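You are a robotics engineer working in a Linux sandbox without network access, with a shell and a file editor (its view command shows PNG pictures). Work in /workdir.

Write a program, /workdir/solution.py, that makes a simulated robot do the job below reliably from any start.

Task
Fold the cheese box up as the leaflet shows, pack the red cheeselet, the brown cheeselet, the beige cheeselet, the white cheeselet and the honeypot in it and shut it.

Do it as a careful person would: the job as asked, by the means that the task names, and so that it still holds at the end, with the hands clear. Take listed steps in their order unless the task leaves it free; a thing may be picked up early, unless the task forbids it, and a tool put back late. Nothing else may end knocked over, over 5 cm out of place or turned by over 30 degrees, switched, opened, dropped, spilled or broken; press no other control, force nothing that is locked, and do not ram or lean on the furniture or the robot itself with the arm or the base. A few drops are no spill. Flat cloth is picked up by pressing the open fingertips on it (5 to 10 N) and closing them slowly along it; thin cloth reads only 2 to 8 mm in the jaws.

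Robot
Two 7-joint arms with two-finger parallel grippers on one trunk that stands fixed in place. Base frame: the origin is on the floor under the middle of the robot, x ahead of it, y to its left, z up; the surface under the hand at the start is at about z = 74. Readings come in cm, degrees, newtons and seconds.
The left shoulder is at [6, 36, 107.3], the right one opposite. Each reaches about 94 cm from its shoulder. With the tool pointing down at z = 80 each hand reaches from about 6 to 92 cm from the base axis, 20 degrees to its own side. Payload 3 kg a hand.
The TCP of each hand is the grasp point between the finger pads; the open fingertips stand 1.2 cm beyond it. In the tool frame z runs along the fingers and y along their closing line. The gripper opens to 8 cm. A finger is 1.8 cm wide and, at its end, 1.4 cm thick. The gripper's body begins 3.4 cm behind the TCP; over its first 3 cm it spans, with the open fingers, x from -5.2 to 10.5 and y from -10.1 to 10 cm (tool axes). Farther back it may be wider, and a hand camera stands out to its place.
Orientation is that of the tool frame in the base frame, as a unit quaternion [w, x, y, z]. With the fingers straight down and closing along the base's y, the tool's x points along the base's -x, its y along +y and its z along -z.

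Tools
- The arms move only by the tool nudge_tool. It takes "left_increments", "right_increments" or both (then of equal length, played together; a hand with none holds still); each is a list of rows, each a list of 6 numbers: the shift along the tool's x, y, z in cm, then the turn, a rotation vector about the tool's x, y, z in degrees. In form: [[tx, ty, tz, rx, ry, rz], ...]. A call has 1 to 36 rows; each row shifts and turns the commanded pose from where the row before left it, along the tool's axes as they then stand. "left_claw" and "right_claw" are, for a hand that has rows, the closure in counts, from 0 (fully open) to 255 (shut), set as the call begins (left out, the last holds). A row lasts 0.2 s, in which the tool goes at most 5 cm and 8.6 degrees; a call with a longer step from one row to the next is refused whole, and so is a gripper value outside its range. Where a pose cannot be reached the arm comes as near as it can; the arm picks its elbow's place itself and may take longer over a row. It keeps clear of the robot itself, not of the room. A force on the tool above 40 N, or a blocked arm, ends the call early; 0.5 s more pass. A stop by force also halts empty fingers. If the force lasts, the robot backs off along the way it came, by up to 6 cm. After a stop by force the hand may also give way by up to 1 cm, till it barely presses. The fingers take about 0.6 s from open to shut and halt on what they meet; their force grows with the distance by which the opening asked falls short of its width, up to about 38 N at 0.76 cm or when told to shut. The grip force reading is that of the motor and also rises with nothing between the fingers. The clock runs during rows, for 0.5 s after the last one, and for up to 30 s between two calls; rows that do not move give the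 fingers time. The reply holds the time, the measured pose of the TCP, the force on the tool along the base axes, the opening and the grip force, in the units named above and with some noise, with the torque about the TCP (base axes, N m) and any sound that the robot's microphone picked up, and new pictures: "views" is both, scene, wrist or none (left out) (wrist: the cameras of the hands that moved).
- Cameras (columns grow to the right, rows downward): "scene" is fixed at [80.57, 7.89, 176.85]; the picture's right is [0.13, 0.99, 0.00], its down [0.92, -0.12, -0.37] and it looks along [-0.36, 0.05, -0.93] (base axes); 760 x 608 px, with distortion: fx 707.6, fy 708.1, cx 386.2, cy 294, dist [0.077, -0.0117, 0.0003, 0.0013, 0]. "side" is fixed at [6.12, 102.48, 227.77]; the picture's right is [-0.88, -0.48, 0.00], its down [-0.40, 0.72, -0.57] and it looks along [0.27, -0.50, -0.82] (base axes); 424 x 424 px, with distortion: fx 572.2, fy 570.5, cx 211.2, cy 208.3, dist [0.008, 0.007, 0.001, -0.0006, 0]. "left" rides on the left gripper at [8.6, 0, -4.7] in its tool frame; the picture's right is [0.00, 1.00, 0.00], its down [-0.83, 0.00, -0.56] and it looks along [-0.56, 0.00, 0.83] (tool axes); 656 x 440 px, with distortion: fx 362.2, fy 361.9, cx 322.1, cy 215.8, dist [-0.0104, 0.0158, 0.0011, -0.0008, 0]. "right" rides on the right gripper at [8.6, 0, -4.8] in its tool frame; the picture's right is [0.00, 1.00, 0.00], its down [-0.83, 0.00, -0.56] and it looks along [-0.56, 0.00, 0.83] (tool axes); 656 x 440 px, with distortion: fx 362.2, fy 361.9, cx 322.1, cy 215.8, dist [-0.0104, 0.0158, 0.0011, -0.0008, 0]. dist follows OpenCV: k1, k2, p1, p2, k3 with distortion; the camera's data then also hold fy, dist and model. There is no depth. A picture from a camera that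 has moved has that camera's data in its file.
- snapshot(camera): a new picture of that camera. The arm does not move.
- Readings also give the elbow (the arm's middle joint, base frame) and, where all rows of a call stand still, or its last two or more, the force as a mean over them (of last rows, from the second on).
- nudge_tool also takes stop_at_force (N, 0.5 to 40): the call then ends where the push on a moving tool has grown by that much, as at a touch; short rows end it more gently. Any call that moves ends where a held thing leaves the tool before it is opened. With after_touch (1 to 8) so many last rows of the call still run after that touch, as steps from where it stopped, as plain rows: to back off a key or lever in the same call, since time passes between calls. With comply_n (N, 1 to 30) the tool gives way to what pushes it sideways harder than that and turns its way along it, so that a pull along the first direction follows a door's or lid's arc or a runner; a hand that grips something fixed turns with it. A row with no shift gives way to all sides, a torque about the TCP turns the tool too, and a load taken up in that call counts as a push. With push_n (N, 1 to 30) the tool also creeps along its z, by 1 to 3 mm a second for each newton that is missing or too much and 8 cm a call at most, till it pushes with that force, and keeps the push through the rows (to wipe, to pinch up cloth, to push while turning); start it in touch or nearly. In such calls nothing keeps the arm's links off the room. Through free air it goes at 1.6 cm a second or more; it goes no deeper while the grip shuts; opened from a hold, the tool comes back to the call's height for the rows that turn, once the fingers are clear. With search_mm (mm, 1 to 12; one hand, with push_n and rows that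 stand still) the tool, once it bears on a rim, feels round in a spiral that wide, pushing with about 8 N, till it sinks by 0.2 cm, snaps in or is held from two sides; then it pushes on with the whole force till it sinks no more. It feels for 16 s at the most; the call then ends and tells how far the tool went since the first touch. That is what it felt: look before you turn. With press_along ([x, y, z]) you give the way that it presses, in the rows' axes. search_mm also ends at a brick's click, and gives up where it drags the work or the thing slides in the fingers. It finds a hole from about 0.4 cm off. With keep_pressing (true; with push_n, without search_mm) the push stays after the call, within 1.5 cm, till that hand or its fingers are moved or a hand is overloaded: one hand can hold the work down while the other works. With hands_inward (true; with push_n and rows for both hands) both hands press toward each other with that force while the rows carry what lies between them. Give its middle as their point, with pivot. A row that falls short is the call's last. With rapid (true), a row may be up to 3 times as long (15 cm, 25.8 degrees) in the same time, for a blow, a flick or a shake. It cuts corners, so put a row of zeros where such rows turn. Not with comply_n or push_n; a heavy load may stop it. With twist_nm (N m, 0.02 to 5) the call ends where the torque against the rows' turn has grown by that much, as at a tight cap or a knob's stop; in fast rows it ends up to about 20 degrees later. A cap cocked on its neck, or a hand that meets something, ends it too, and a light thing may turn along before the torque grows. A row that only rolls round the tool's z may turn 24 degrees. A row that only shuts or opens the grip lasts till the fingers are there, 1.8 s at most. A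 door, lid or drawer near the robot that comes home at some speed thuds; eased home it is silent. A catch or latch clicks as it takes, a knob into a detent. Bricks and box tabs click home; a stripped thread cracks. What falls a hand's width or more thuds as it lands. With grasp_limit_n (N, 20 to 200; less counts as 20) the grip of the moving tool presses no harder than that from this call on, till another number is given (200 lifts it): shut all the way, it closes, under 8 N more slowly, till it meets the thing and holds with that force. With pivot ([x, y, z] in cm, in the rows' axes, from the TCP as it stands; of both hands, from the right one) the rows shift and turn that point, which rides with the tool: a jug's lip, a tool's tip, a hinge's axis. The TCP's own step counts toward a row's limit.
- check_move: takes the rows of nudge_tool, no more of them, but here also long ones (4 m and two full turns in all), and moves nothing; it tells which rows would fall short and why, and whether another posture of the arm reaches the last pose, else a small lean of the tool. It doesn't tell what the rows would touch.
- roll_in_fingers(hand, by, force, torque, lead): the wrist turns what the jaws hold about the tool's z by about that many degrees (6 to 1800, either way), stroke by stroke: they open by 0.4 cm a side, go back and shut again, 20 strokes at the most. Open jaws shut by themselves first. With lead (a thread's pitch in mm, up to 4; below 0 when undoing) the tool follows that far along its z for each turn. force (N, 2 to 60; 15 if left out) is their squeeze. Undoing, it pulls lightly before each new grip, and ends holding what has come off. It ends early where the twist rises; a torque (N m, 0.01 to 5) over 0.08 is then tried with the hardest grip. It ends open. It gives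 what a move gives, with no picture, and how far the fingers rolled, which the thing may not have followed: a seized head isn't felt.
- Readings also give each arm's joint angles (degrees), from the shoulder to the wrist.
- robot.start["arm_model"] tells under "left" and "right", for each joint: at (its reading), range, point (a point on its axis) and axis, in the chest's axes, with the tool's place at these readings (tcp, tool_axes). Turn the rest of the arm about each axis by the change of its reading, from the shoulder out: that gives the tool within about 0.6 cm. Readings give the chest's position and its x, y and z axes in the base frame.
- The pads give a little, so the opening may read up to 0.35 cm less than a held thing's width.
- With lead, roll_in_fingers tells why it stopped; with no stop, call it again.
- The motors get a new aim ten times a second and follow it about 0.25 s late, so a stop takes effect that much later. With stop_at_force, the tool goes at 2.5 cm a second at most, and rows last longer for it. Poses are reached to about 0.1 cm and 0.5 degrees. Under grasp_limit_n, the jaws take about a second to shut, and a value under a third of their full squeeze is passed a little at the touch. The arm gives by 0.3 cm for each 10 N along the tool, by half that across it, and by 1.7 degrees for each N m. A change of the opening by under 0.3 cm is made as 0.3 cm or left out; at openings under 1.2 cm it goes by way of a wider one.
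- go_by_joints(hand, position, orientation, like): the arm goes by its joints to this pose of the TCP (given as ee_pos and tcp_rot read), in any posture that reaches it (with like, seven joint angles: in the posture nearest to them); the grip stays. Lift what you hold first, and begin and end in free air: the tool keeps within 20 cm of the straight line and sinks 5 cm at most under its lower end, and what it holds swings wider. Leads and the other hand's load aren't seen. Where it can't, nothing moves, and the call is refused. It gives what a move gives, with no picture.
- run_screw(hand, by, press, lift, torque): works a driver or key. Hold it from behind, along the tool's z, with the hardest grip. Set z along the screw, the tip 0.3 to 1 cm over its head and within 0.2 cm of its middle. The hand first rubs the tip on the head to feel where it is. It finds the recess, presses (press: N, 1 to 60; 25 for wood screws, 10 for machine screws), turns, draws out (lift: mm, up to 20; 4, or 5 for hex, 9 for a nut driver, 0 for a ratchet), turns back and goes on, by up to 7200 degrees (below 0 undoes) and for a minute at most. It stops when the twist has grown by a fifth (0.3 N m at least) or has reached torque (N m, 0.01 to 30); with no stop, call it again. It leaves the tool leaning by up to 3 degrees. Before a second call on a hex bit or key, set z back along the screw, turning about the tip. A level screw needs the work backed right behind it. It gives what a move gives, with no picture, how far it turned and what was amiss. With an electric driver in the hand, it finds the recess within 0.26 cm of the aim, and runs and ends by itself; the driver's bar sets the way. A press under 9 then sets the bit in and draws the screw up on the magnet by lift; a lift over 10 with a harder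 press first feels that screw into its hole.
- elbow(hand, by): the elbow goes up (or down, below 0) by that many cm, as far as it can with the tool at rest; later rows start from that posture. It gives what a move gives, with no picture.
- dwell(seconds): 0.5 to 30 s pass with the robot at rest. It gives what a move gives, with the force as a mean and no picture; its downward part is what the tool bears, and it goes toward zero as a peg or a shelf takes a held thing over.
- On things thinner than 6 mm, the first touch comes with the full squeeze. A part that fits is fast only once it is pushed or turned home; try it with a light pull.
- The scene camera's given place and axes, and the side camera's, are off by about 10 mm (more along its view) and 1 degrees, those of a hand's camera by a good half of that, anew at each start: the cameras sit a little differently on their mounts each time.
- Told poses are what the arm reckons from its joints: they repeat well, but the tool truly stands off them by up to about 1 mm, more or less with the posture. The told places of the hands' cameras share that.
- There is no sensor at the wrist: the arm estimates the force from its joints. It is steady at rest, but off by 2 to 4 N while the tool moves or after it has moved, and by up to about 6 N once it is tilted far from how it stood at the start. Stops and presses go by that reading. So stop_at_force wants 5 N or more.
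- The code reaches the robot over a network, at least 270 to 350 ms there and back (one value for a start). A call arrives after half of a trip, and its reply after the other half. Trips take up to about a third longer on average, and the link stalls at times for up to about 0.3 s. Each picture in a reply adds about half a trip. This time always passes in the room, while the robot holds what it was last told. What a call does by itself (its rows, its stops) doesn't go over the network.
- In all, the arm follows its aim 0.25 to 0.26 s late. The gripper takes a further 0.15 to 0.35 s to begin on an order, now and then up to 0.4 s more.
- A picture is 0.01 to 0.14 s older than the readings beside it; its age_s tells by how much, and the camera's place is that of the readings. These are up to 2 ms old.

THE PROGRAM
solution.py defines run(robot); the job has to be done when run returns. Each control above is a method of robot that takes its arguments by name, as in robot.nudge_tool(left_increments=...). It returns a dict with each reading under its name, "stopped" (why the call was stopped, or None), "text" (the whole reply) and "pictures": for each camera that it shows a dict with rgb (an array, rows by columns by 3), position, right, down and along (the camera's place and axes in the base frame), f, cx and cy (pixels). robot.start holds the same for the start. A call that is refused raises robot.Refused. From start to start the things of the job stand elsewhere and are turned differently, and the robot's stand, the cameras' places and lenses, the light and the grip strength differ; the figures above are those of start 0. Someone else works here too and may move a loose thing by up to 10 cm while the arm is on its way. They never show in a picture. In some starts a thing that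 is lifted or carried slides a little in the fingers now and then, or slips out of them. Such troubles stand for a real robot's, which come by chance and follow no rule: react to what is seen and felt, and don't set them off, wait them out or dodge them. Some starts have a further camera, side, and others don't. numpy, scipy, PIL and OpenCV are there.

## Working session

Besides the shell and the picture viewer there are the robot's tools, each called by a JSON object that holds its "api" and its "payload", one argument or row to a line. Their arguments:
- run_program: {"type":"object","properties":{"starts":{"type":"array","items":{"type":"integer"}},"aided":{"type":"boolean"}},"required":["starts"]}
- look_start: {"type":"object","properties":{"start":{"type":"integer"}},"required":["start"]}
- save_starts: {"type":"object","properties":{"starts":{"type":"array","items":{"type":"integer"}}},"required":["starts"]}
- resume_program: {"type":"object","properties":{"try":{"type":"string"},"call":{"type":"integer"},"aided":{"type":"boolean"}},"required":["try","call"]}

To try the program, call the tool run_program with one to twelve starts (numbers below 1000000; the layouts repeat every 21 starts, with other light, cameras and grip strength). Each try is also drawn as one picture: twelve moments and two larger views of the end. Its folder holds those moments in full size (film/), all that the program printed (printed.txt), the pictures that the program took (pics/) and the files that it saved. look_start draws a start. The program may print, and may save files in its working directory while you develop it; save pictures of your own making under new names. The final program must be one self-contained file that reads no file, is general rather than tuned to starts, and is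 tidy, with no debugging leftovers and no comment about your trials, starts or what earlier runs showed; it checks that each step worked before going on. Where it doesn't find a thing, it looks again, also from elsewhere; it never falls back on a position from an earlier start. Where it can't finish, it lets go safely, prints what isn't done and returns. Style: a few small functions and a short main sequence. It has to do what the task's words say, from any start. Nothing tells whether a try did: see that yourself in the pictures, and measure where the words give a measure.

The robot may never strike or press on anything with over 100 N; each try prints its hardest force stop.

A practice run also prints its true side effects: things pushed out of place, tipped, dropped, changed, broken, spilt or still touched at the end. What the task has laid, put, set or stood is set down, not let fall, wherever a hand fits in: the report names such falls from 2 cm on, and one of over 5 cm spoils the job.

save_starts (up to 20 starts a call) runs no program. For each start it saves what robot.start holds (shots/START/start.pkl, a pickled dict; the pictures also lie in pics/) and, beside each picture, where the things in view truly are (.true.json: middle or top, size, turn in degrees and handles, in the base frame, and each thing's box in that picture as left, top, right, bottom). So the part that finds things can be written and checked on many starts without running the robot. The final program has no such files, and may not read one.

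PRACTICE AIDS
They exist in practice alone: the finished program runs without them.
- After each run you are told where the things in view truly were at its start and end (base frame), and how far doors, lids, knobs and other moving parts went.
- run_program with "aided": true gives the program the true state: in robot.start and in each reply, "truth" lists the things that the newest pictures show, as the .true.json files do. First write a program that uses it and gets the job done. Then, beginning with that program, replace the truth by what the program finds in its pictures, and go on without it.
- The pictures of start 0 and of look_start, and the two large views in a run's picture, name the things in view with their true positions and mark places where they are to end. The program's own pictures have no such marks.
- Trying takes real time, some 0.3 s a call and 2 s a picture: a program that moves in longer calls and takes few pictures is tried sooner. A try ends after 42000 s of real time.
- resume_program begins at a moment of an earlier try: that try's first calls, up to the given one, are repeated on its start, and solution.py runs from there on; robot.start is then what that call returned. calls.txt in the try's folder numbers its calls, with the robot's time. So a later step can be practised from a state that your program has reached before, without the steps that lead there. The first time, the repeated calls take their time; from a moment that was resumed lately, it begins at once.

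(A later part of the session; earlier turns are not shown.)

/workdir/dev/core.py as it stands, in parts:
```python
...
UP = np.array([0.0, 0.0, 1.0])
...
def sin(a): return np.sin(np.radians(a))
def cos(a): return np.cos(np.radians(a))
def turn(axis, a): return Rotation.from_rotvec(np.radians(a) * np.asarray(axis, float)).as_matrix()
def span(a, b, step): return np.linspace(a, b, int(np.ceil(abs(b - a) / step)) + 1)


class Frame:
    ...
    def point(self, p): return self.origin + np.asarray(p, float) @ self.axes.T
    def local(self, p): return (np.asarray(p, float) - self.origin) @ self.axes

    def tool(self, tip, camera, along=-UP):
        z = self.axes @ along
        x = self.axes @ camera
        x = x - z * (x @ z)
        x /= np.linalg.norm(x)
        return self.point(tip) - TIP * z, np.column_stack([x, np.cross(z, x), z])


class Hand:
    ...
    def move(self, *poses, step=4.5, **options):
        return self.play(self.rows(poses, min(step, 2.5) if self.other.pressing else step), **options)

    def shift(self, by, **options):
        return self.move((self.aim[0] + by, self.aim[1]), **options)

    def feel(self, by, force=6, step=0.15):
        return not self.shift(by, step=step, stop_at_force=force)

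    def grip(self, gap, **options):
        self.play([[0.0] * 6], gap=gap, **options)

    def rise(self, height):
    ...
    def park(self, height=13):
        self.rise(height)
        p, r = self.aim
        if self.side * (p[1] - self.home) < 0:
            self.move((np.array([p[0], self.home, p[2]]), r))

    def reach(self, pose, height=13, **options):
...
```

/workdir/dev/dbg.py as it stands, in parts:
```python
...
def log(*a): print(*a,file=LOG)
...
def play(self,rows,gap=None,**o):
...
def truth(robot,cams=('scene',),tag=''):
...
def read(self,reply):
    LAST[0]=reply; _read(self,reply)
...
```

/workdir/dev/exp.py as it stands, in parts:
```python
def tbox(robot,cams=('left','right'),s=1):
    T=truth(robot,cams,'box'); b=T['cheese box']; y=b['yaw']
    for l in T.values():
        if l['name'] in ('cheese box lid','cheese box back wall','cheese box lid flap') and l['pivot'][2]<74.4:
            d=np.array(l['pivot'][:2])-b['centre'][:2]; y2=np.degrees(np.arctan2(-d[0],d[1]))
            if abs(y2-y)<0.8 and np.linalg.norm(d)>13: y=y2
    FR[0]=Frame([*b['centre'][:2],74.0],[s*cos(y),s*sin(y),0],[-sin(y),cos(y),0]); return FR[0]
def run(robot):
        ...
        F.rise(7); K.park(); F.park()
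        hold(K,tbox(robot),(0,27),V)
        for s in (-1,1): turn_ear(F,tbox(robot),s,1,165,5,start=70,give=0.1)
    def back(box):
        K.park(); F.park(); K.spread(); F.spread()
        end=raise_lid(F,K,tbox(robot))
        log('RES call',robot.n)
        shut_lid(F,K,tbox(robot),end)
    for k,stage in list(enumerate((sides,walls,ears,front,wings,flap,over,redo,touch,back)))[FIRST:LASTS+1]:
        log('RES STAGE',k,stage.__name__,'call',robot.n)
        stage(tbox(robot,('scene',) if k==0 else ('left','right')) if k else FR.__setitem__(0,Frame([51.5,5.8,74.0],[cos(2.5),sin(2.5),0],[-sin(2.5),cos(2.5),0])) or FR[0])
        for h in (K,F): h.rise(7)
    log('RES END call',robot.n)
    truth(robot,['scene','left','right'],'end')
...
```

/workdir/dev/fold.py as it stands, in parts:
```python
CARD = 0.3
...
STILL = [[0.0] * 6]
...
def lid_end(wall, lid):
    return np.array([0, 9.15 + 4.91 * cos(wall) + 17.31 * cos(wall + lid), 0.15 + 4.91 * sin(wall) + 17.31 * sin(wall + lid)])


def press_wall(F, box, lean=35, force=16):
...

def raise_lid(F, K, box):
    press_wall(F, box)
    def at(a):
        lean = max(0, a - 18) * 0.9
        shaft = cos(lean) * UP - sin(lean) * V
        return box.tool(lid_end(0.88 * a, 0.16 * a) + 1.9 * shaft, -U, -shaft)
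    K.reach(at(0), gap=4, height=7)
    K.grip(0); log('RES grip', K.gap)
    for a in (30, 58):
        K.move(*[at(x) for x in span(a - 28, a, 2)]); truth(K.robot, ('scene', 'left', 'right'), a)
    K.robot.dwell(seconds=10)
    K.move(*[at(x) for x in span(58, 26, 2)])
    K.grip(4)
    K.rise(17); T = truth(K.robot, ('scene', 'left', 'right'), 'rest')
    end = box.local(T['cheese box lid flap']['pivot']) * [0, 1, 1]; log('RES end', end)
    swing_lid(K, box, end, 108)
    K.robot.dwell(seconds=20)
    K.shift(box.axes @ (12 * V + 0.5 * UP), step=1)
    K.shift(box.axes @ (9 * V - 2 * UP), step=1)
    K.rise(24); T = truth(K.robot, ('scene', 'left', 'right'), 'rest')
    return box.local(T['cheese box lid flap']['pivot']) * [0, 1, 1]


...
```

```bash
cd /workdir && dev/cl 190; ls runs/058_start15 runs/058_start15/pics | head -80
```

```text
RES STAGE 9 back call 419
 TRUTH box [52.9, 5.0, 74.2] 3.0 0 LBE=95.4 LLW=90.4 LS=88.9 FLAP=102.8 RBE=99.2 RLW=91.6 RS=88.9 WT=82.4
t971.3 L 2 tip [-0.1 27.08 12.93] F [0.11 0.09 0. ] g7.98 oF [-1.3 0.07 0.4 ] 
t973.9 L 5 tip [0.84 44.99 13.01] F [1.21 0.13 0.1 ] g7.98 oF [-0.56 -1.07 0. ] 
t975.1 R 2 tip [6.14 12.3 12.97] F [1.14 0.64 0.6 ] g0.00 oF [0.91 0.15 -0.4 ] 
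t978.3 R 11 tip [3.57 -35.34 12.99] F [-0.44 1.03 -0.3 ] g0.00 oF [1.18 1.44 0.1 ] 
t980.1 L 1 tip [0.87 45.08 16. ] F [1.06 -0.66 0.9 ] g7.98 oF [-0.49 0.13 -0.4 ] 
t985.0 R 1 tip [3.58 -35.32 15.93] F [-0.9 -0.05 -0.2 ] g0.00 oF [-0.35 -0.88 0. ] 
 TRUTH box [52.9, 5.0, 74.2] 3.0 0 FW=89.5 IW=96.7 LLW=90.4 LS=88.9 FLAP=102.8 RBE=99.2 RLW=91.6 WT=82.4
t993.9 R 19 tip [-0.05 -8.04 6.89] F [0.46 0.98 0.3 ] g6.01 oF [0.22 0.29 1.3 ] 
t997.0 R 14 tip [-0.1 -8.03 5.73] F [-0.94 1.06 2.2 ] g6.00 oF [0.32 0.28 0.8 ] STOP 
t998.6 R 4 tip [-0.1 -8.01 5.71] F [-2.88 0.36 15.6 ] g6.00 oF [0.32 0.28 0.7 ] 
t1001.3 L 9 tip [-0.13 31.4 2.04] F [1.47 -0.48 0.2 ] g3.98 oF [-2.76 -0.95 17. ] 
t1002.8 L 1 tip [-0.12 31.43 2.07] F [1.72 0.3 0.2 ] g0.28 oF [-1.75 -0.9 16.2 ] 
RES grip 0.28
t1006.7 L 15 tip [-0.15 28.01 13.17] F [2.36 2.67 -1.5 ] g0.28 oF [-1.24 -0.73 15.7 ] 
 TRUTH 30 [52.9, 5.0, 74.2] 3.0 0 FW=90.2 IW=96.5 LLW=90.4 LS=88.9 LID=13.7 FLAP=68.1 RLW=91.6 RS=88.9 WT=82.6
t1012.3 L 15 tip [-0.13 19.72 20.56] F [0.25 2.69 -1.1 ] g0.28 oF [-1.44 -0.62 16.4 ] 
 TRUTH 58 [52.9, 5.0, 74.2] 4.0 0 FW=90.0 IW=96.5 LLW=90.4 LS=88.9 LID=13.1 FLAP=64.8 RBE=99.2 RLW=91.6 RS=88.9 WT=82.6
t1029.2 L 17 tip [-0.14 28.86 11.82] F [0.31 3.69 1.9 ] g0.28 oF [-2.34 -0.57 16.3 ] 
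t1031.1 L 1 tip [-0.19 28.83 11.83] F [0.47 1.28 0.1 ] g3.98 oF [-1.92 -0.29 16.2 ] 
t1032.5 L 3 tip [-0.19 28.9 17.05] F [0.81 1.96 -0.7 ] g3.98 oF [-2.14 -0.68 16.4 ] 
 TRUTH rest [53.0, 5.0, 74.1] 3.0 0 FW=89.8 IW=96.4 LLW=90.4 LS=88.9 FLAP=83.4 RLW=91.6 RS=88.9 WT=82.7
RES end [-0. 30.45 6.6 ]
t1037.2 L 7 tip [0.85 45.13 17.04] F [0.63 0.57 1. ] g3.98 oF [-1.62 -0.31 15.9 ] 
t1041.9 L 19 tip [-0.12 32.82 5.35] F [0.51 0.17 0.5 ] g0.00 oF [-2.04 -0.59 15. ] 
t1043.8 L 5 tip [-0.1 31.42 5.4 ] F [0.17 6.5 1.4 ] g0.00 oF [-2. 0.01 17. ] 
t1046.7 L 10 tip [-0.13 26.51 11.73] F [0.27 -0.62 -0.1 ] g0.00 oF [0.22 0.39 0.5 ] 
 TRUTH up [53.1, 2.4, 74.1] 3.0 0 FW=89.4 IW=92.4 LLW=90.4 LS=89.1 FLAP=94.8 RLW=91.5 RS=89.1 WT=86.8
t1050.7 L 10 tip [-0.16 19.33 16.91] F [0.31 0.08 0.7 ] g0.00 oF [0.65 0.86 1. ] 
 TRUTH up [53.1, 2.4, 74.1] 3.0 0 FW=89.4 IW=92.4 LLW=90.4 LS=89.1 FLAP=94.8 RLW=91.5 RS=89.1 WT=86.8
t1055.3 L 10 tip [-0.16 10.56 19.12] F [1.31 0.23 0.3 ] g0.00 oF [1.21 0.13 1.1 ] 
 TRUTH up [53.1, 2.4, 74.1] 3.0 0 BW=19.8 FW=89.4 LBE=95.3 LLW=90.4 LS=89.1 RBE=99.0 RS=89.1 WT=86.8
t1058.9 L 8 tip [-0.22 3.36 18.07] F [0.89 1.55 1.2 ] g0.00 oF [0.54 0.77 0.8 ] 
 TRUTH up [53.1, 2.4, 74.1] 3.0 0 BW=19.8 FW=89.4 IW=92.4 LLW=90.4 LS=89.1 RBE=99.0 RS=89.1 WT=86.8
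t1084.4 L 13 tip [-0.18 15.33 18.67] F [0.65 0.86 0.8 ] g0.00 oF [0.26 0.99 1. ] 
t1087.3 L 10 tip [-0.15 24.36 16.66] F [1.58 1.31 0.7 ] g0.00 oF [0.33 0.48 0. ] 
t1088.9 L 3 tip [-0.18 24.33 24.07] F [0.25 0.89 0.4 ] g0.00 oF [-0.05 0.9 1.2 ] 
 TRUTH rest [53.1, 2.4, 74.1] 3.0 0 BW=19.8 FW=89.4 IW=92.4 LBE=95.3 LLW=90.4 LS=89.1 FLAP=94.8 RBE=99.0 RFE=89.6 RS=89.1 WT=86.8
RES call 473
 TRUTH box [53.1, 2.4, 74.1] 3.0 0 FW=89.4 IW=92.4 LBE=95.3 LS=89.1 FLAP=94.8 RBE=99.0 RFE=89.6 RS=89.1 WT=86.8
t1094.1 L 8 tip [-0.13 29.95 6.12] F [0.5 -0.03 -0.4 ] g0.00 oF [0.48 1.48 1.4 ] 
t1095.9 L 5 tip [-0.17 28.29 6.13] F [-0.17 0.51 -0.4 ] g0.00 oF [0.32 0.28 1.1 ] 
t1098.8 L 10 tip [-0.15 24.14 11.85] F [-0.2 -0.09 0.5 ] g0.00 oF [0.44 0.68 1.3 ] 
 TRUTH up [53.3, -1.6, 74.1] 3.0 0 FW=89.4 IW=92.4 LS=89.1 FLAP=99.2 RBE=98.9 RFE=89.6 RS=89.1 WT=86.8
t1102.8 L 10 tip [-0.15 17.21 16.27] F [0.93 0.55 -0.4 ] g0.00 oF [0.53 0.47 0.6 ] 
 TRUTH up [53.3, -1.6, 74.1] 3.0 0 FW=89.4 IW=92.4 LBE=95.2 LS=89.1 FLAP=99.2 RBE=98.9 RFE=89.6 RS=89.1 WT=86.8
t1106.8 L 10 tip [-0.18 8.96 17.69] F [0.09 -0.11 0.6 ] g0.00 oF [1. 0.05 0.9 ] 
 TRUTH up [53.3, -1.6, 74.1] 3.0 0 BW=18.3 FW=89.4 IW=92.4 LBE=95.2 LS=89.1 RBE=98.9 RFE=89.6 RS=89.1 WT=86.8
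t1109.3 L 3 tip [-0.18 6.47 17.46] F [0.22 0.39 -0.1 ] g0.00 oF [0.91 0.15 1. ] 
 TRUTH up [53.3, -1.6, 74.1] 3.0 0 BW=18.3 FW=89.4 IW=92.4 LBE=95.2 LS=89.1 RBE=98.9 RFE=89.6 RS=89.1 WT=86.8
t1111.9 L 3 tip [-0.21 4.2 18.59] F [-1.76 0.89 0.9 ] g0.00 oF [0.65 0.87 0.9 ] 
 TRUTH 115 [53.3, -1.6, 74.1] 3.0 0 BW=18.3 FW=89.4 IW=92.4 LBE=95.2 LS=89.1 RBE=98.9 RFE=89.6 RS=89.1 WT=86.8
t1114.7 L 4 tip [-0.25 1.6 17.29] F [-0.05 1. 0.7 ] g0.00 oF [0.16 1.09 0.9 ] 
 TRUTH 125 [53.3, -1.6, 74.1] 3.0 0 BW=18.3 FW=89.4 IW=92.4 LBE=95.2 LS=89.1 RBE=98.9 RFE=89.6 RS=89.1 WT=86.8
t1117.4 L 4 tip [-0.22 -0.44 15.68] F [-0.3 -0.08 0.5 ] g0.00 oF [0.26 1.09 0.9 ] 
 TRUTH 135 [53.3, -1.6, 74.1] 3.0 0 BW=18.3 FW=89.4 IW=92.4 LBE=95.2 LS=89.1 RBE=98.9 RFE=89.6 RS=89.1 WT=86.8
t1119.9 R 3 tip [-0.04 -5.45 4.55] F [1.29 1.73 1.5 ] g6.01 oF [-0.2 0.01 0.1 ] 
t1121.5 R 3 tip [-0.07 -17.45 6.63] F [-0.42 1.62 1.1 ] g6.01 oF [0.36 1.08 -0.3 ] 
t1124.0 L 7 tip [-0.19 -2.77 12.62] F [1.49 -0.28 1.6 ] g0.00 oF [-0.43 1.42 1. ] 
 TRUTH 150 [53.4, -2.9, 74.1] 4.0 0 BW=18.1 FW=89.4 IW=92.4 LBE=95.1 LS=89.1 RBE=98.8 RFE=89.6 RS=89.1 WT=86.8
t1127.2 L 5 tip [-0.25 -3.92 10.25] F [0.99 -0.25 -0.3 ] g0.00 oF [-0.33 1.42 1.1 ] 
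 TRUTH 160 [53.4, -2.9, 74.1] 4.0 0 BW=18.1 FW=89.4 IW=92.4 LBE=95.1 LS=89.1 RBE=98.8 RFE=89.6 RS=89.1 WT=86.8
t1129.8 L 3 tip [-0.25 -4.37 8.84] F [2.49 1.67 0.5 ] g0.00 oF [-0.31 1.72 1.3 ] 
 TRUTH 166 [53.4, -2.9, 74.1] 4.0 0 BW=18.1 FW=89.4 IW=92.4 LBE=95.1 LS=89.1 RBE=98.8 RFE=89.6 RS=89.1 WT=86.8
t1132.4 L 3 tip [-0.24 -4.87 7.25] F [2.04 0.69 1. ] g0.00 oF [-0.42 1.52 1.3 ] 
 TRUTH 172 [53.4, -2.9, 74.1] 4.0 0 BW=18.1 FW=89.4 IW=92.4 LBE=95.1 LS=89.1 RBE=98.8 RFE=89.6 RS=89.1 WT=86.8
t1135.2 L 4 tip [-0.23 -5.68 5.22] F [0.78 -0.44 -0.1 ] g0.00 oF [-0.32 1.52 1.3 ] 
 TRUTH 180 [53.4, -2.9, 74.1] 4.0 0 BW=18.1 FW=89.4 IW=92.4 LBE=95.1 LS=89.1 RBE=98.8 RFE=89.6 RS=89.1 WT=86.8
t1144.4 L 7 tip [-0.26 -5.73 8.27] F [-0.25 0.91 0.9 ] g0.00 oF [-0. 1.9 0.7] 
 TRUTH let go [53.4, -2.9, 74.1] 4.0 0 BW=18.1 FW=89.4 IW=92.4 LBE=95.1 LFE=89.6 LS=89.1 RBE=98.8 RFE=89.6 RS=89.1 WT=86.8
 TRUTH later [53.4, -2.9, 74.1] 4.0 0 FW=89.4 IW=92.4 LBE=95.1 LFE=89.6 LS=89.1 RBE=98.8 RFE=89.6 RS=89.1 WT=86.8
t1158.5 R 1 tip [-0.08 -17.44 7.26] F [1.2 1.84 1.7 ] g6.01 oF [-0.46 0.83 1. ] 
RES END call 523
 TRUTH end [53.4, -2.9, 74.1] 4.0 0 FW=89.4 IW=92.4 LBE=95.1 LFE=89.6 LS=89.1 RBE=98.8 RFE=89.6 RS=89.1 WT=86.8
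runs/058_start15:
calls.txt
film
film.png
log.txt
pics
printed.txt
solution.py

runs/058_start15/pics:
477_left.json
477_left.png
478_right.json
478_right.png
487_left.json
487_left.png
488_right.json
488_right.png
496_scene.json
496_scene.png
497_left.json
497_left.png
498_right.json
498_right.png
500_scene.json
500_scene.png
501_left.json
501_left.png
502_right.json
502_right.png
507_scene.json
507_scene.png
508_left.json
508_left.png
509_right.json
509_right.png
514_scene.json
514_scene.png
515_right.json
515_right.png
517_scene.json
517_scene.png
518_right.json
518_right.png
520_scene.json
520_scene.png
521_right.json
521_right.png
523_scene.json
523_scene.png
524_right.json
524_right.png
529_scene.json
529_scene.png
530_left.json
530_left.png
531_right.json
531_right.png
532_left.json
532_left.png
533_right.json
533_right.png
537_scene.json
537_scene.png
538_right.json
538_right.png
540_scene.json
540_scene.png
541_right.json
541_right.png
543_scene.json
543_scene.png
544_right.json
544_right.png
546_scene.json
546_scene.png
547_right.json
547_right.png
549_scene.json
549_scene.png
```

View /workdir/start0/pics/000_scene.png

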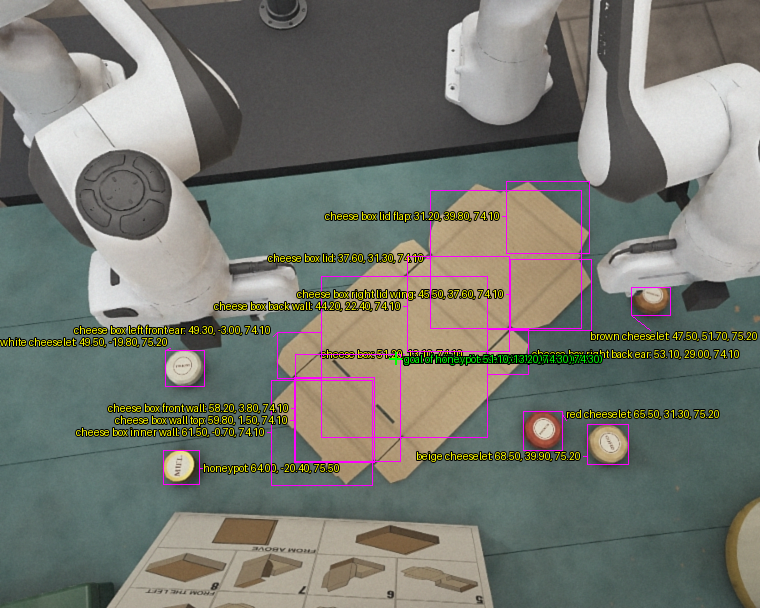

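```bash
cd /workdir && python3 - <<'E'
import re
s=open('dev/fold.py').read()
i=s.index('def raise_lid')
s=s[:i]+'''def stand_lid(K, box, top=90, wait=10):
    """Crease the back wall: the tray is tipped about that hinge while the table bears the lid."""
    p, r = box.tool([0, -8.8, 3.0], -U)
    K.reach((p + 3.5 * UP, r), gap=3, height=9)
    K.move((p, r), step=1)
    K.grip(0); log('RES grip', K.gap)
    pivot = box.point([0, 9.15, CARD / 2])
    def at(a):
        spin = turn(-box.axes @ U, a)
        return pivot + spin @ (p - pivot) + 0.2 * min(1, a / 10) * UP, spin @ r
    for a in (30, 60, top):
        K.move(*[at(x) for x in span(a - 30, a, 3)]); truth(K.robot, ('scene', 'left'), a)
    K.robot.dwell(seconds=wait)
    K.move(*[at(a) for a in span(top, 0, 3)])
    K.grip(3)
    K.rise(9)


def shut_lid(F, K, box, end):
    arm = end - [0, 9.15, 0.15]
    first = np.degrees(np.arctan2(arm[2], arm[1]))
    def at(a):
        wall = np.interp(a, [first, 100], [first, 90])
        end = lid_end(wall, a - wall)
        d, n = cos(a) * V + sin(a) * UP, sin(a) * V - cos(a) * UP
        lap = np.interp(a, [45, 80], [1.6, 2.5])
        if a <= 90:
            return box.tool(end + (0.9 + CARD / 2) * V - lap * UP, V)
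        return box.tool(end - lap * d + CARD / 2 * n + 0.9 * V * min(1, (180 - a) / 10), V)
    p, r = at(first)
    K.reach((p + box.axes @ (2 * V), r), gap=0, height=end[2] + 6)
    press_wall(F, box, force=12)
    for a0, a1 in ((first, 80), (83, 100), (103, 115), (118, 135)):
        K.move(*[at(a) for a in span(a0, a1, 3)]); truth(K.robot, ('scene', 'left', 'right'), a1)
    F.aim, F.pressing = F.pose, False
    F.shift(1.0 * UP, step=0.5)
    F.shift(box.axes @ (-12 * V + 2 * UP))
    for a0, a1 in ((138, 150), (152, 160), (162, 166), (168, 172), (174, 180)):
        K.move(*[at(a) for a in span(a0, a1, 2)], stop_at_force=20); truth(K.robot, ('scene', 'left', 'right'), a1)
    K.robot.dwell(seconds=5)
    K.shift(3 * UP, step=0.5); truth(K.robot, ('scene', 'left'), 'let go')
    K.robot.dwell(seconds=10); truth(K.robot, ('scene', 'left'), 'later')
'''
open('dev/fold.py','w').write(s)
s=open('dev/exp.py').read()
s=s.replace('''        end=raise_lid(F,K,tbox(robot))
        log('RES call',robot.n)
        shut_lid(F,K,tbox(robot),end)
''','''        stand_lid(K,tbox(robot))
        K.rise(24); K.park(24)
        log('RES call',robot.n)
        box=tbox(robot)
        T=truth(robot,('scene','left','right'),'rest')
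        shut_lid(F,K,box,box.local(T['cheese box lid flap']['pivot'])*[0,1,1])
''')
open('dev/exp.py','w').write(s)
E
dev/mk
```

```text
(no output)
```

{"api": "resume_program", "payload": {
  "try": "057_start15",
  "call": 419,
  "aided": true
}}

```text
start 15: the program ran to its end; ended at 1117 s after 88 calls; force stops 0; side effects: pw box lid is still touched; picture: runs/059_start15/film.png
truly, at the start (base frame, cm): cheese box middle [51.5, 5.8, 74.1], turned 3.0 degrees; red cheeselet middle [44.6, 47.6, 75.2], turned 106.0 degrees; cheese box inside top [51.5, 6.0, 74.3], turned 3.0 degrees; brown cheeselet middle [63.6, 48.2, 75.2], turned 24.0 degrees; beige cheeselet middle [75.3, 31.6, 75.2], turned 150.0 degrees; white cheeselet middle [60.9, -23.9, 75.2], turned -144.0 degrees; honeypot middle [79.2, -22.6, 75.5], turned 165.0 degrees; cheese box wall top middle [52.1, -8.6, 74.1], turned to -0.0 degrees (shut 90.0, open 0.0); cheese box front wall middle [52.0, -5.8, 74.1], turned to -0.0 degrees (shut 90.0, open 0.0); cheese box inner wall middle [52.2, -11.3, 74.1], turned to 0.0 degrees (shut 90.0, open 0.0); cheese box left front ear middle [40.9, -6.4, 74.1], turned to -0.0 degrees (shut 90.0, open 0.0); cheese box left lid wing middle [40.4, 28.4, 74.1], turned to 0.0 degrees (shut 90.0, open 0.0); cheese box left side middle [40.4, 5.3, 74.1], turned to 0.0 degrees (shut 90.0, open 0.0); cheese box right front ear middle [63.1, -5.4, 74.1], turned to -0.0 degrees (shut 90.0, open 0.0); cheese box lid middle [50.5, 28.5, 74.1], turned to 0.0 degrees (shut 90.0, open 0.0); cheese box lid flap middle [50.0, 39.1, 74.1], turned to 0.0 degrees (shut 90.0, open 0.0)
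truly, at the end (base frame, cm): cheese box middle [53.1, 2.9, 74.1], turned 4.0 degrees; red cheeselet middle [44.6, 47.6, 75.2], turned 106.0 degrees; brown cheeselet middle [63.6, 48.2, 75.2], turned 24.0 degrees; beige cheeselet middle [75.3, 31.6, 75.2], turned 150.0 degrees; white cheeselet middle [60.9, -23.9, 75.2], turned -144.0 degrees; honeypot middle [79.2, -22.6, 75.5], turned 165.0 degrees; cheese box lid flap middle [53.7, -4.7, 80.5], turned to 102.6 degrees (shut 90.0, open 0.0); cheese box lid middle [53.1, 3.7, 80.8], turned to 81.1 degrees (shut 90.0, open 0.0); cheese box wall top middle [53.8, -6.0, 79.1], turned to 82.7 degrees (shut 90.0, open 0.0); cheese box front wall middle [53.8, -6.3, 76.6], turned to 89.5 degrees (shut 90.0, open 0.0); cheese box left lid wing middle [44.9, 2.5, 79.0], turned to 90.4 degrees (shut 90.0, open 0.0); cheese box right lid wing middle [61.2, 3.6, 79.0], turned to 91.5 degrees (shut 90.0, open 0.0); cheese box left side middle [44.5, 2.2, 76.6], turned to 89.2 degrees (shut 90.0, open 0.0); cheese box right side middle [61.8, 3.5, 76.6], turned to 89.2 degrees (shut 90.0, open 0.0); cheese box back wall middle [52.5, 12.1, 76.6], turned to 87.4 degrees (shut 90.0, open 0.0)
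truly, parts that move: cheese box wall top turns from 90 (shut) to 0 (open) degrees: -0 at the start, -0 to 83.6 on the way, 82.7 at the end; cheese box front wall turns from 90 (shut) to 0 (open) degrees: -0 at the start, -0 to 90.5 on the way, 89.5 at the end; cheese box inner wall turns from 90 (shut) to 0 (open) degrees: 0 at the start, 0 to 98.3 on the way, 96.4 at the end; cheese box left front ear turns from 90 (shut) to 0 (open) degrees: -0 at the start, -0 to 90 on the way, 89.6 at the end; cheese box left lid wing turns from 90 (shut) to 0 (open) degrees: 0 at the start, 0 to 90.4 on the way, 90.4 at the end; cheese box left side turns from 90 (shut) to 0 (open) degrees: 0 at the start, 0 to 89.2 on the way, 89.2 at the end; cheese box right front ear turns from 90 (shut) to 0 (open) degrees: -0 at the start, -0 to -0 on the way, -0 at the end; cheese box lid turns from 90 (shut) to 0 (open) degrees: 0 at the start, -1.3 to 89.7 on the way, 81.1 at the end
```

```bash
cd /workdir && dev/cl 170 | sed -E 's/ (FW|IW|WT|LFE|RFE|LS|RS)=[0-9.]+//g' | tail -n +9
```

```text
 TRUTH box [52.9, 5.0, 74.2] 3.0 0 LLW=90.4 FLAP=102.8 RBE=99.2 RLW=91.6
t993.8 L 14 tip [0.1 -8.76 6.22] F [0.58 -0.43 0.6 ] g3.05 oF [-0.54 1.13 -1. ] 
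t995.4 L 4 tip [0.08 -8.74 2.74] F [0.66 0.96 1.3 ] g3.05 oF [-0.35 0.92 -1.1 ] 
t996.9 L 1 tip [0.1 -8.71 2.75] F [0.68 1.46 3.5 ] g0.95 oF [-0.55 0.93 -1. ] 
RES grip 0.95
t1000.0 L 11 tip [0.07 -4.98 11.57] F [1.1 -1.77 2.9 ] g0.95 oF [-1. -0.04 -1.1 ] 
 TRUTH 30 [52.9, 6.6, 79.2] 3.0 28 BW=18.8 LLW=90.4 LID=8.9 FLAP=102.8 RLW=91.6
t1004.3 L 11 tip [0.03 2.61 17.07] F [2.71 0.05 3.7 ] g0.96 oF [-0.11 -0.19 -0.7 ] 
 TRUTH 60 [52.7, 10.1, 82.2] 3.0 58 BW=53.4 LBE=94.4 LID=4.1 RBE=98.1
t1008.4 L 11 tip [0.02 11.99 18.12] F [3.77 -0.61 6.4 ] g0.95 oF [0.5 -0.03 0.2 ] 
 TRUTH 90 [52.4, 14.5, 83.3] 3.0 89 LLW=90.4 FLAP=102.8 RLW=91.6
t1027.7 L 31 tip [0.13 -8.84 2.81] F [-0.1 1.81 8.6 ] g0.95 oF [0.28 1.39 0.3 ] 
t1029.4 L 1 tip [0.15 -8.83 2.8 ] F [1.31 0.23 1.5 ] g3.05 oF [0.28 1.39 0.3 ] 
t1030.7 L 2 tip [0.08 -8.91 8.56] F [1.08 1.44 -0.5 ] g3.05 oF [0.18 1.39 0.3 ] 
t1032.5 L 4 tip [0.05 -8.97 23.67] F [0.62 2.07 0.2 ] g3.05 oF [-0.78 0.44 -0.3 ] 
t1036.6 L 12 tip [2.92 44.52 23.88] F [-0.21 -0.19 1.1 ] g3.05 oF [0.03 0.6 0.3 ] 
RES call 449
 TRUTH box [52.9, 4.9, 74.1] 4.0 0 LLW=90.4 FLAP=102.7 RLW=91.6
 TRUTH rest [52.9, 4.9, 74.1] 4.0 0 LLW=90.4 FLAP=102.7 RLW=91.6
t1044.3 L 17 tip [-0.06 30.41 10.82] F [1.25 0.71 0.5 ] g0.00 oF [-1.19 0.18 0.7 ] 
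t1045.4 R 1 tip [-3.33 -34.74 14.75] F [-1.18 0.28 0.8 ] g0.00 oF [1.05 0.73 0.4 ] 
t1050.1 R 19 tip [-0.11 -8.1 7.06] F [0. 1.5 1.6] g5.95 oF [2.18 -0.35 1. ] 
t1053.3 R 14 tip [-0.08 -8.09 5.75] F [0.17 0.99 1.1 ] g5.95 oF [1.68 -0.32 1.6 ] STOP 
t1055.0 R 4 tip [-0.08 -8.08 5.73] F [-1.9 0.13 12.2 ] g5.95 oF [1.69 -0.22 1.5 ] 
t1059.4 L 17 tip [-0.1 14.42 19.5 ] F [-3.12 2.72 7.7 ] g0.00 oF [-1.08 0.38 12.3 ] 
 TRUTH 80 [53.0, 4.8, 74.1] 3.0 0 LLW=90.4 LID=32.6 FLAP=102.7 RLW=91.6
t1063.2 L 7 tip [-0.06 7.46 19.46] F [1.05 0.63 0. ] g0.00 oF [-1.8 0.13 10.5 ] 
 TRUTH 100 [53.0, 4.8, 74.1] 3.0 0 LLW=90.4 LID=22.5 FLAP=102.7 RLW=91.6
t1067.6 L 5 tip [0.03 3.71 18.24] F [-0.12 -0.29 0.3 ] g0.00 oF [-2.24 -0.45 13.5 ] 
 TRUTH 115 [53.0, 4.8, 74.1] 3.0 0 BW=90.6 LLW=90.4 LID=25.3 FLAP=102.7 RLW=91.6
t1071.4 L 7 tip [-0.01 -0.5 15.34] F [1.37 1.01 0.5 ] g0.00 oF [-2.1 0.05 11.1 ] 
 TRUTH 135 [53.0, 4.8, 74.2] 3.0 0 BW=90.7 LLW=90.4 LID=45.2 FLAP=102.7 RLW=91.6
t1074.5 R 3 tip [-0.07 -8.08 6.17] F [0.82 1.75 1.3 ] g5.95 oF [0.73 0.45 1.3 ] 
t1076.0 R 3 tip [-0.1 -20.1 8.31] F [0.74 3.46 0.2 ] g5.95 oF [0.24 0.58 0.6 ] 
t1078.5 L 7 tip [0.03 -2.95 12.35] F [-0.5 0.03 0.6 ] g0.00 oF [0.32 1.68 1.4 ] 
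 TRUTH 150 [53.0, 4.0, 74.1] 4.0 0 BW=90.6 LLW=90.4 LID=59.0 FLAP=102.7 RLW=91.6
t1081.9 L 5 tip [0.03 -4.04 9.96] F [0.74 -0.85 1.8 ] g0.00 oF [0.7 1.35 1.3 ] 
 TRUTH 160 [53.0, 3.9, 74.1] 4.0 0 BW=90.6 LLW=90.4 LID=69.2 FLAP=102.7 RBE=97.8 RLW=91.6
t1085.1 L 3 tip [0.01 -4.47 8.53] F [1.07 -0.48 1.1 ] g0.00 oF [0.7 1.35 1.3 ] 
 TRUTH 166 [53.0, 3.9, 74.1] 4.0 0 BW=90.6 LLW=90.4 LID=75.2 FLAP=102.7 RBE=97.8 RLW=91.5
t1089.0 L 3 tip [0.06 -4.97 7.04] F [-0.55 -0.66 1.8 ] g0.00 oF [0.8 1.45 1. ] 
 TRUTH 172 [53.1, 3.6, 74.1] 4.0 0 BW=90.6 LLW=90.4 LID=81.5 FLAP=102.7 RLW=91.5
t1092.4 L 4 tip [0.12 -5.83 5.06] F [0.41 1.58 1.8 ] g0.00 oF [0.46 0.87 1.3 ] 
 TRUTH 180 [53.1, 2.9, 74.1] 4.0 0 BW=90.6 LLW=90.4 LID=89.7 FLAP=102.6 RLW=91.5
t1102.1 L 7 tip [0.05 -5.94 8.05] F [-0.18 -1.09 0.9 ] g0.00 oF [0.45 0.77 1.1 ] 
 TRUTH let go [53.1, 2.9, 74.1] 4.0 0 BW=87.5 LLW=90.4 LID=81.1 FLAP=102.6 RLW=91.5
 TRUTH later [53.1, 2.9, 74.1] 4.0 0 BW=87.4 LLW=90.4 LID=81.1 FLAP=102.6 RLW=91.5
RES END call 504
 TRUTH end [53.1, 2.9, 74.1] 4.0 0 BW=87.4 LLW=90.4 LID=81.1 FLAP=102.6 RLW=91.5
```

View /workdir/runs/059_start15/film.png

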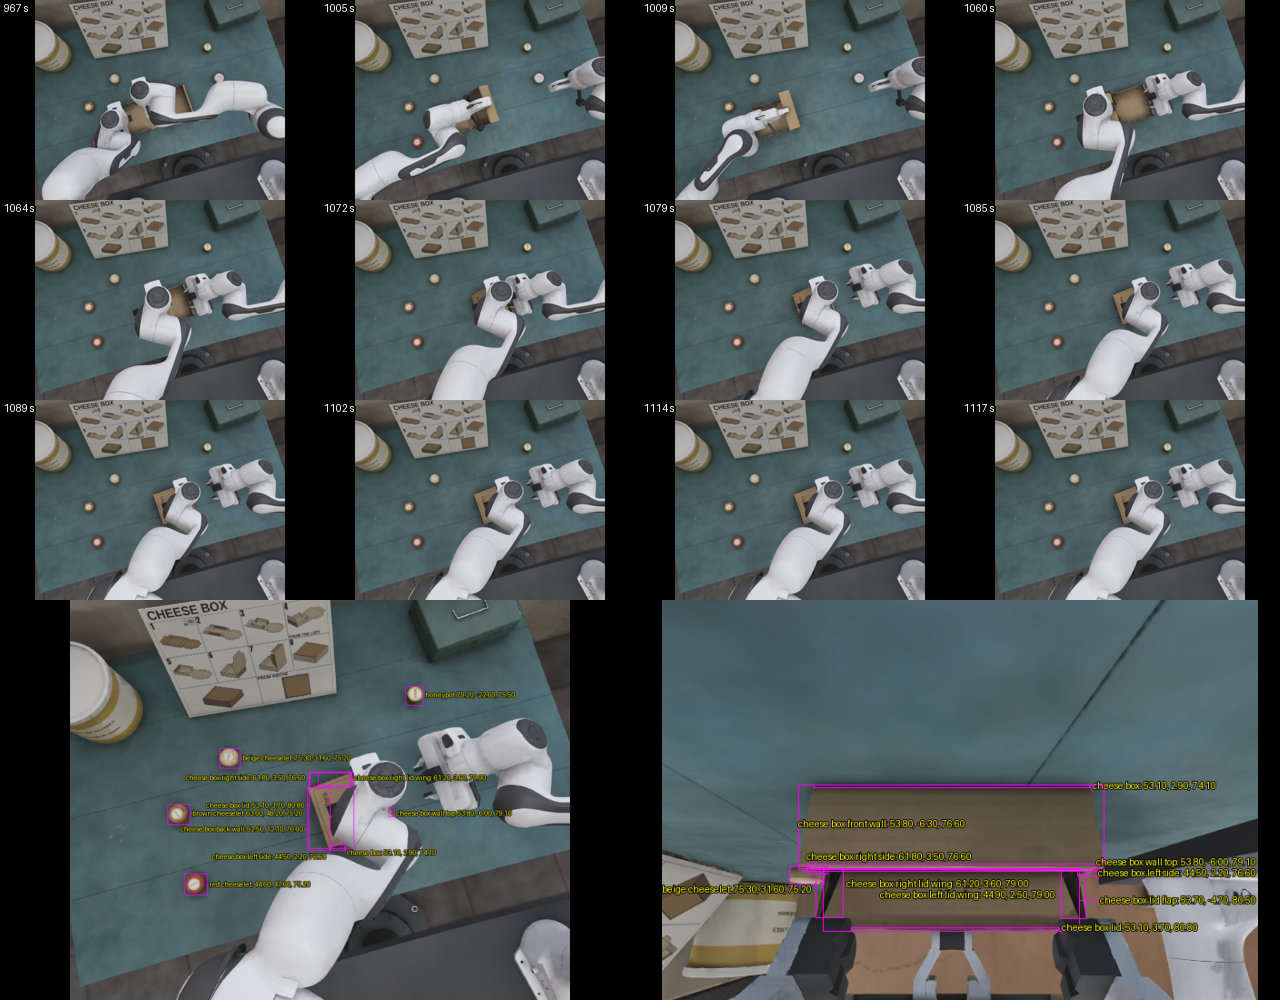

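```bash
cd /workdir && tail -n 16 runs/059_start15/calls.txt | cut -c1-100; python3 - <<'E'
s=open('dev/exp.py').read()
s=s.replace('''    for k,stage in list(enumerate((sides,walls,ears,front,wings,flap,over,redo,touch,back)))''','''    def home(box):
        K.feel(-2*UP,force=8); truth(robot,('scene','left','right'),'felt')
        K.play(STILL*10,push_n=15); truth(robot,('scene','left','right'),'15N')
        robot.dwell(seconds=30); truth(robot,('scene','left','right'),'15N')
        K.aim=K.pose
        for i in range(3):
            K.shift(box.axes@((2+2*i)*UP+i*V),step=0.5); truth(robot,('scene','left','right'),'up')
    for k,stage in list(enumerate((sides,walls,ears,front,wings,flap,over,redo,touch,back,home)))''').replace('419,9,9','494,10,10')
open('dev/exp.py','w').write(s)
E
dev/mk
```

```text
492 1090.0 s snapshot
493 1090.5 s snapshot
494 1092.4 s nudge_tool
495 1092.8 s snapshot
496 1093.3 s snapshot
497 1093.8 s snapshot
498 1099.8 s dwell
499 1102.1 s nudge_tool
500 1102.5 s snapshot
501 1103.0 s snapshot
502 1114.1 s dwell
503 1114.4 s snapshot
504 1115.0 s snapshot
505 1115.5 s snapshot
506 1116.1 s snapshot
507 1116.7 s snapshot
```

{"api": "resume_program", "payload": {
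  "try": "059_start15",
  "call": 494,
  "aided": true
}}

```text
start 15: the program ran to its end; ended at 1149 s after 29 calls; force stops 0; side effects: pw box lid is still touched; picture: runs/060_start15/film.png
truly, at the start (base frame, cm): cheese box middle [51.5, 5.8, 74.1], turned 3.0 degrees; red cheeselet middle [44.6, 47.6, 75.2], turned 106.0 degrees; cheese box inside top [51.5, 6.0, 74.3], turned 3.0 degrees; brown cheeselet middle [63.6, 48.2, 75.2], turned 24.0 degrees; beige cheeselet middle [75.3, 31.6, 75.2], turned 150.0 degrees; white cheeselet middle [60.9, -23.9, 75.2], turned -144.0 degrees; honeypot middle [79.2, -22.6, 75.5], turned 165.0 degrees; cheese box wall top middle [52.1, -8.6, 74.1], turned to -0.0 degrees (shut 90.0, open 0.0); cheese box front wall middle [52.0, -5.8, 74.1], turned to -0.0 degrees (shut 90.0, open 0.0); cheese box inner wall middle [52.2, -11.3, 74.1], turned to 0.0 degrees (shut 90.0, open 0.0); cheese box left front ear middle [40.9, -6.4, 74.1], turned to -0.0 degrees (shut 90.0, open 0.0); cheese box left lid wing middle [40.4, 28.4, 74.1], turned to 0.0 degrees (shut 90.0, open 0.0); cheese box left side middle [40.4, 5.3, 74.1], turned to 0.0 degrees (shut 90.0, open 0.0); cheese box right front ear middle [63.1, -5.4, 74.1], turned to -0.0 degrees (shut 90.0, open 0.0); cheese box lid middle [50.5, 28.5, 74.1], turned to 0.0 degrees (shut 90.0, open 0.0); cheese box lid flap middle [50.0, 39.1, 74.1], turned to 0.0 degrees (shut 90.0, open 0.0)
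truly, at the end (base frame, cm): cheese box middle [53.1, 2.9, 74.1], turned 4.0 degrees; red cheeselet middle [44.6, 47.6, 75.2], turned 106.0 degrees; brown cheeselet middle [63.6, 48.2, 75.2], turned 24.0 degrees; beige cheeselet middle [75.3, 31.6, 75.2], turned 150.0 degrees; white cheeselet middle [60.9, -23.9, 75.2], turned -144.0 degrees; honeypot middle [79.2, -22.6, 75.5], turned 165.0 degrees; cheese box lid flap middle [53.4, -0.9, 88.7], turned to 102.6 degrees (shut 90.0, open 0.0); cheese box lid middle [52.8, 6.5, 84.7], turned to 59.3 degrees (shut 90.0, open 0.0); cheese box wall top middle [53.7, -5.9, 79.1], turned to 82.7 degrees (shut 90.0, open 0.0); cheese box left lid wing middle [44.8, 4.4, 83.5], turned to 90.2 degrees (shut 90.0, open 0.0); cheese box right lid wing middle [61.1, 5.5, 83.5], turned to 90.9 degrees (shut 90.0, open 0.0); cheese box front wall middle [53.7, -6.3, 76.6], turned to 89.5 degrees (shut 90.0, open 0.0); cheese box inner wall middle [53.7, -5.6, 76.7], turned to 96.4 degrees (shut 90.0, open 0.0); cheese box left side middle [44.5, 2.3, 76.6], turned to 89.6 degrees (shut 90.0, open 0.0); cheese box right side middle [61.7, 3.5, 76.6], turned to 89.8 degrees (shut 90.0, open 0.0); cheese box back wall middle [52.4, 12.5, 76.6], turned to 79.1 degrees (shut 90.0, open 0.0)
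truly, parts that move: cheese box wall top turns from 90 (shut) to 0 (open) degrees: -0 at the start, -0 to 83.6 on the way, 82.7 at the end; cheese box front wall turns from 90 (shut) to 0 (open) degrees: -0 at the start, -0 to 90.5 on the way, 89.5 at the end; cheese box inner wall turns from 90 (shut) to 0 (open) degrees: 0 at the start, 0 to 98.3 on the way, 96.4 at the end; cheese box left front ear turns from 90 (shut) to 0 (open) degrees: -0 at the start, -0 to -0 on the way, -0 at the end; cheese box left lid wing turns from 90 (shut) to 0 (open) degrees: 0 at the start, 0 to 90.4 on the way, 90.2 at the end; cheese box left side turns from 90 (shut) to 0 (open) degrees: 0 at the start, 0 to 89.7 on the way, 89.6 at the end; cheese box right front ear turns from 90 (shut) to 0 (open) degrees: -0 at the start, -0 to -0 on the way, -0 at the end; cheese box lid turns from 90 (shut) to 0 (open) degrees: 0 at the start, -1.3 to 91.9 on the way, 59.3 at the end
```

```bash
cd /workdir && dev/cl 170 | sed -E 's/ (FW|IW|WT|LFE|RFE|LS|RS)=[0-9.]+//g'
```

```text
RES STAGE 10 home call 494
 TRUTH box [53.1, 2.9, 74.1] 4.0 0 LLW=90.4 LID=89.7 FLAP=102.6 RLW=91.5
t1095.8 L 14 tip [0.04 -3.87 4.59] F [0.41 0.17 0.9 ] g0.00 oF [0.36 0.88 0.9 ] STOP 
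 TRUTH felt [53.1, 2.9, 74.1] 4.0 0 BW=90.6 LLW=90.4 LID=91.9 FLAP=102.6 RLW=91.5
t1100.2 L 10 tip [0.08 -3.91 4.56] F [-1.89 3.04 14.2 ] g0.00 oF [0.36 0.78 0.9 ] 
 TRUTH 15N [53.2, 2.9, 74.1] 4.0 0 LLW=90.4 LID=91.8 FLAP=102.8 RLW=91.4
 TRUTH 15N [53.2, 2.9, 74.1] 4.0 0 LLW=90.2 LID=91.9 FLAP=102.8 RLW=90.9
t1136.1 L 5 tip [-0.01 -3.85 5.84] F [-0.37 0.43 1.2 ] g0.00 oF [0.08 1.1 1. ] 
 TRUTH up [53.1, 2.9, 74.1] 4.0 0 BW=89.5 LLW=90.2 LID=87.5 FLAP=102.6 RLW=90.9
t1140.5 L 9 tip [0.03 -2.88 9.79] F [1.52 0.29 0.7 ] g0.00 oF [0.08 1.2 0.9 ] 
 TRUTH up [53.1, 2.9, 74.2] 4.0 0 BW=85.6 LLW=90.2 LID=75.2 FLAP=102.6 RLW=90.9
t1145.7 L 13 tip [-0.03 -0.94 15.74] F [0.79 -0.16 1.7 ] g0.00 oF [-0.24 0.92 0.8 ] 
 TRUTH up [53.1, 2.9, 74.1] 4.0 0 BW=79.1 LLW=90.2 LID=59.3 FLAP=102.6 RLW=90.9
RES END call 520
 TRUTH end [53.1, 2.9, 74.1] 4.0 0 BW=79.1 LLW=90.2 LID=59.3 FLAP=102.6 RLW=90.9
```

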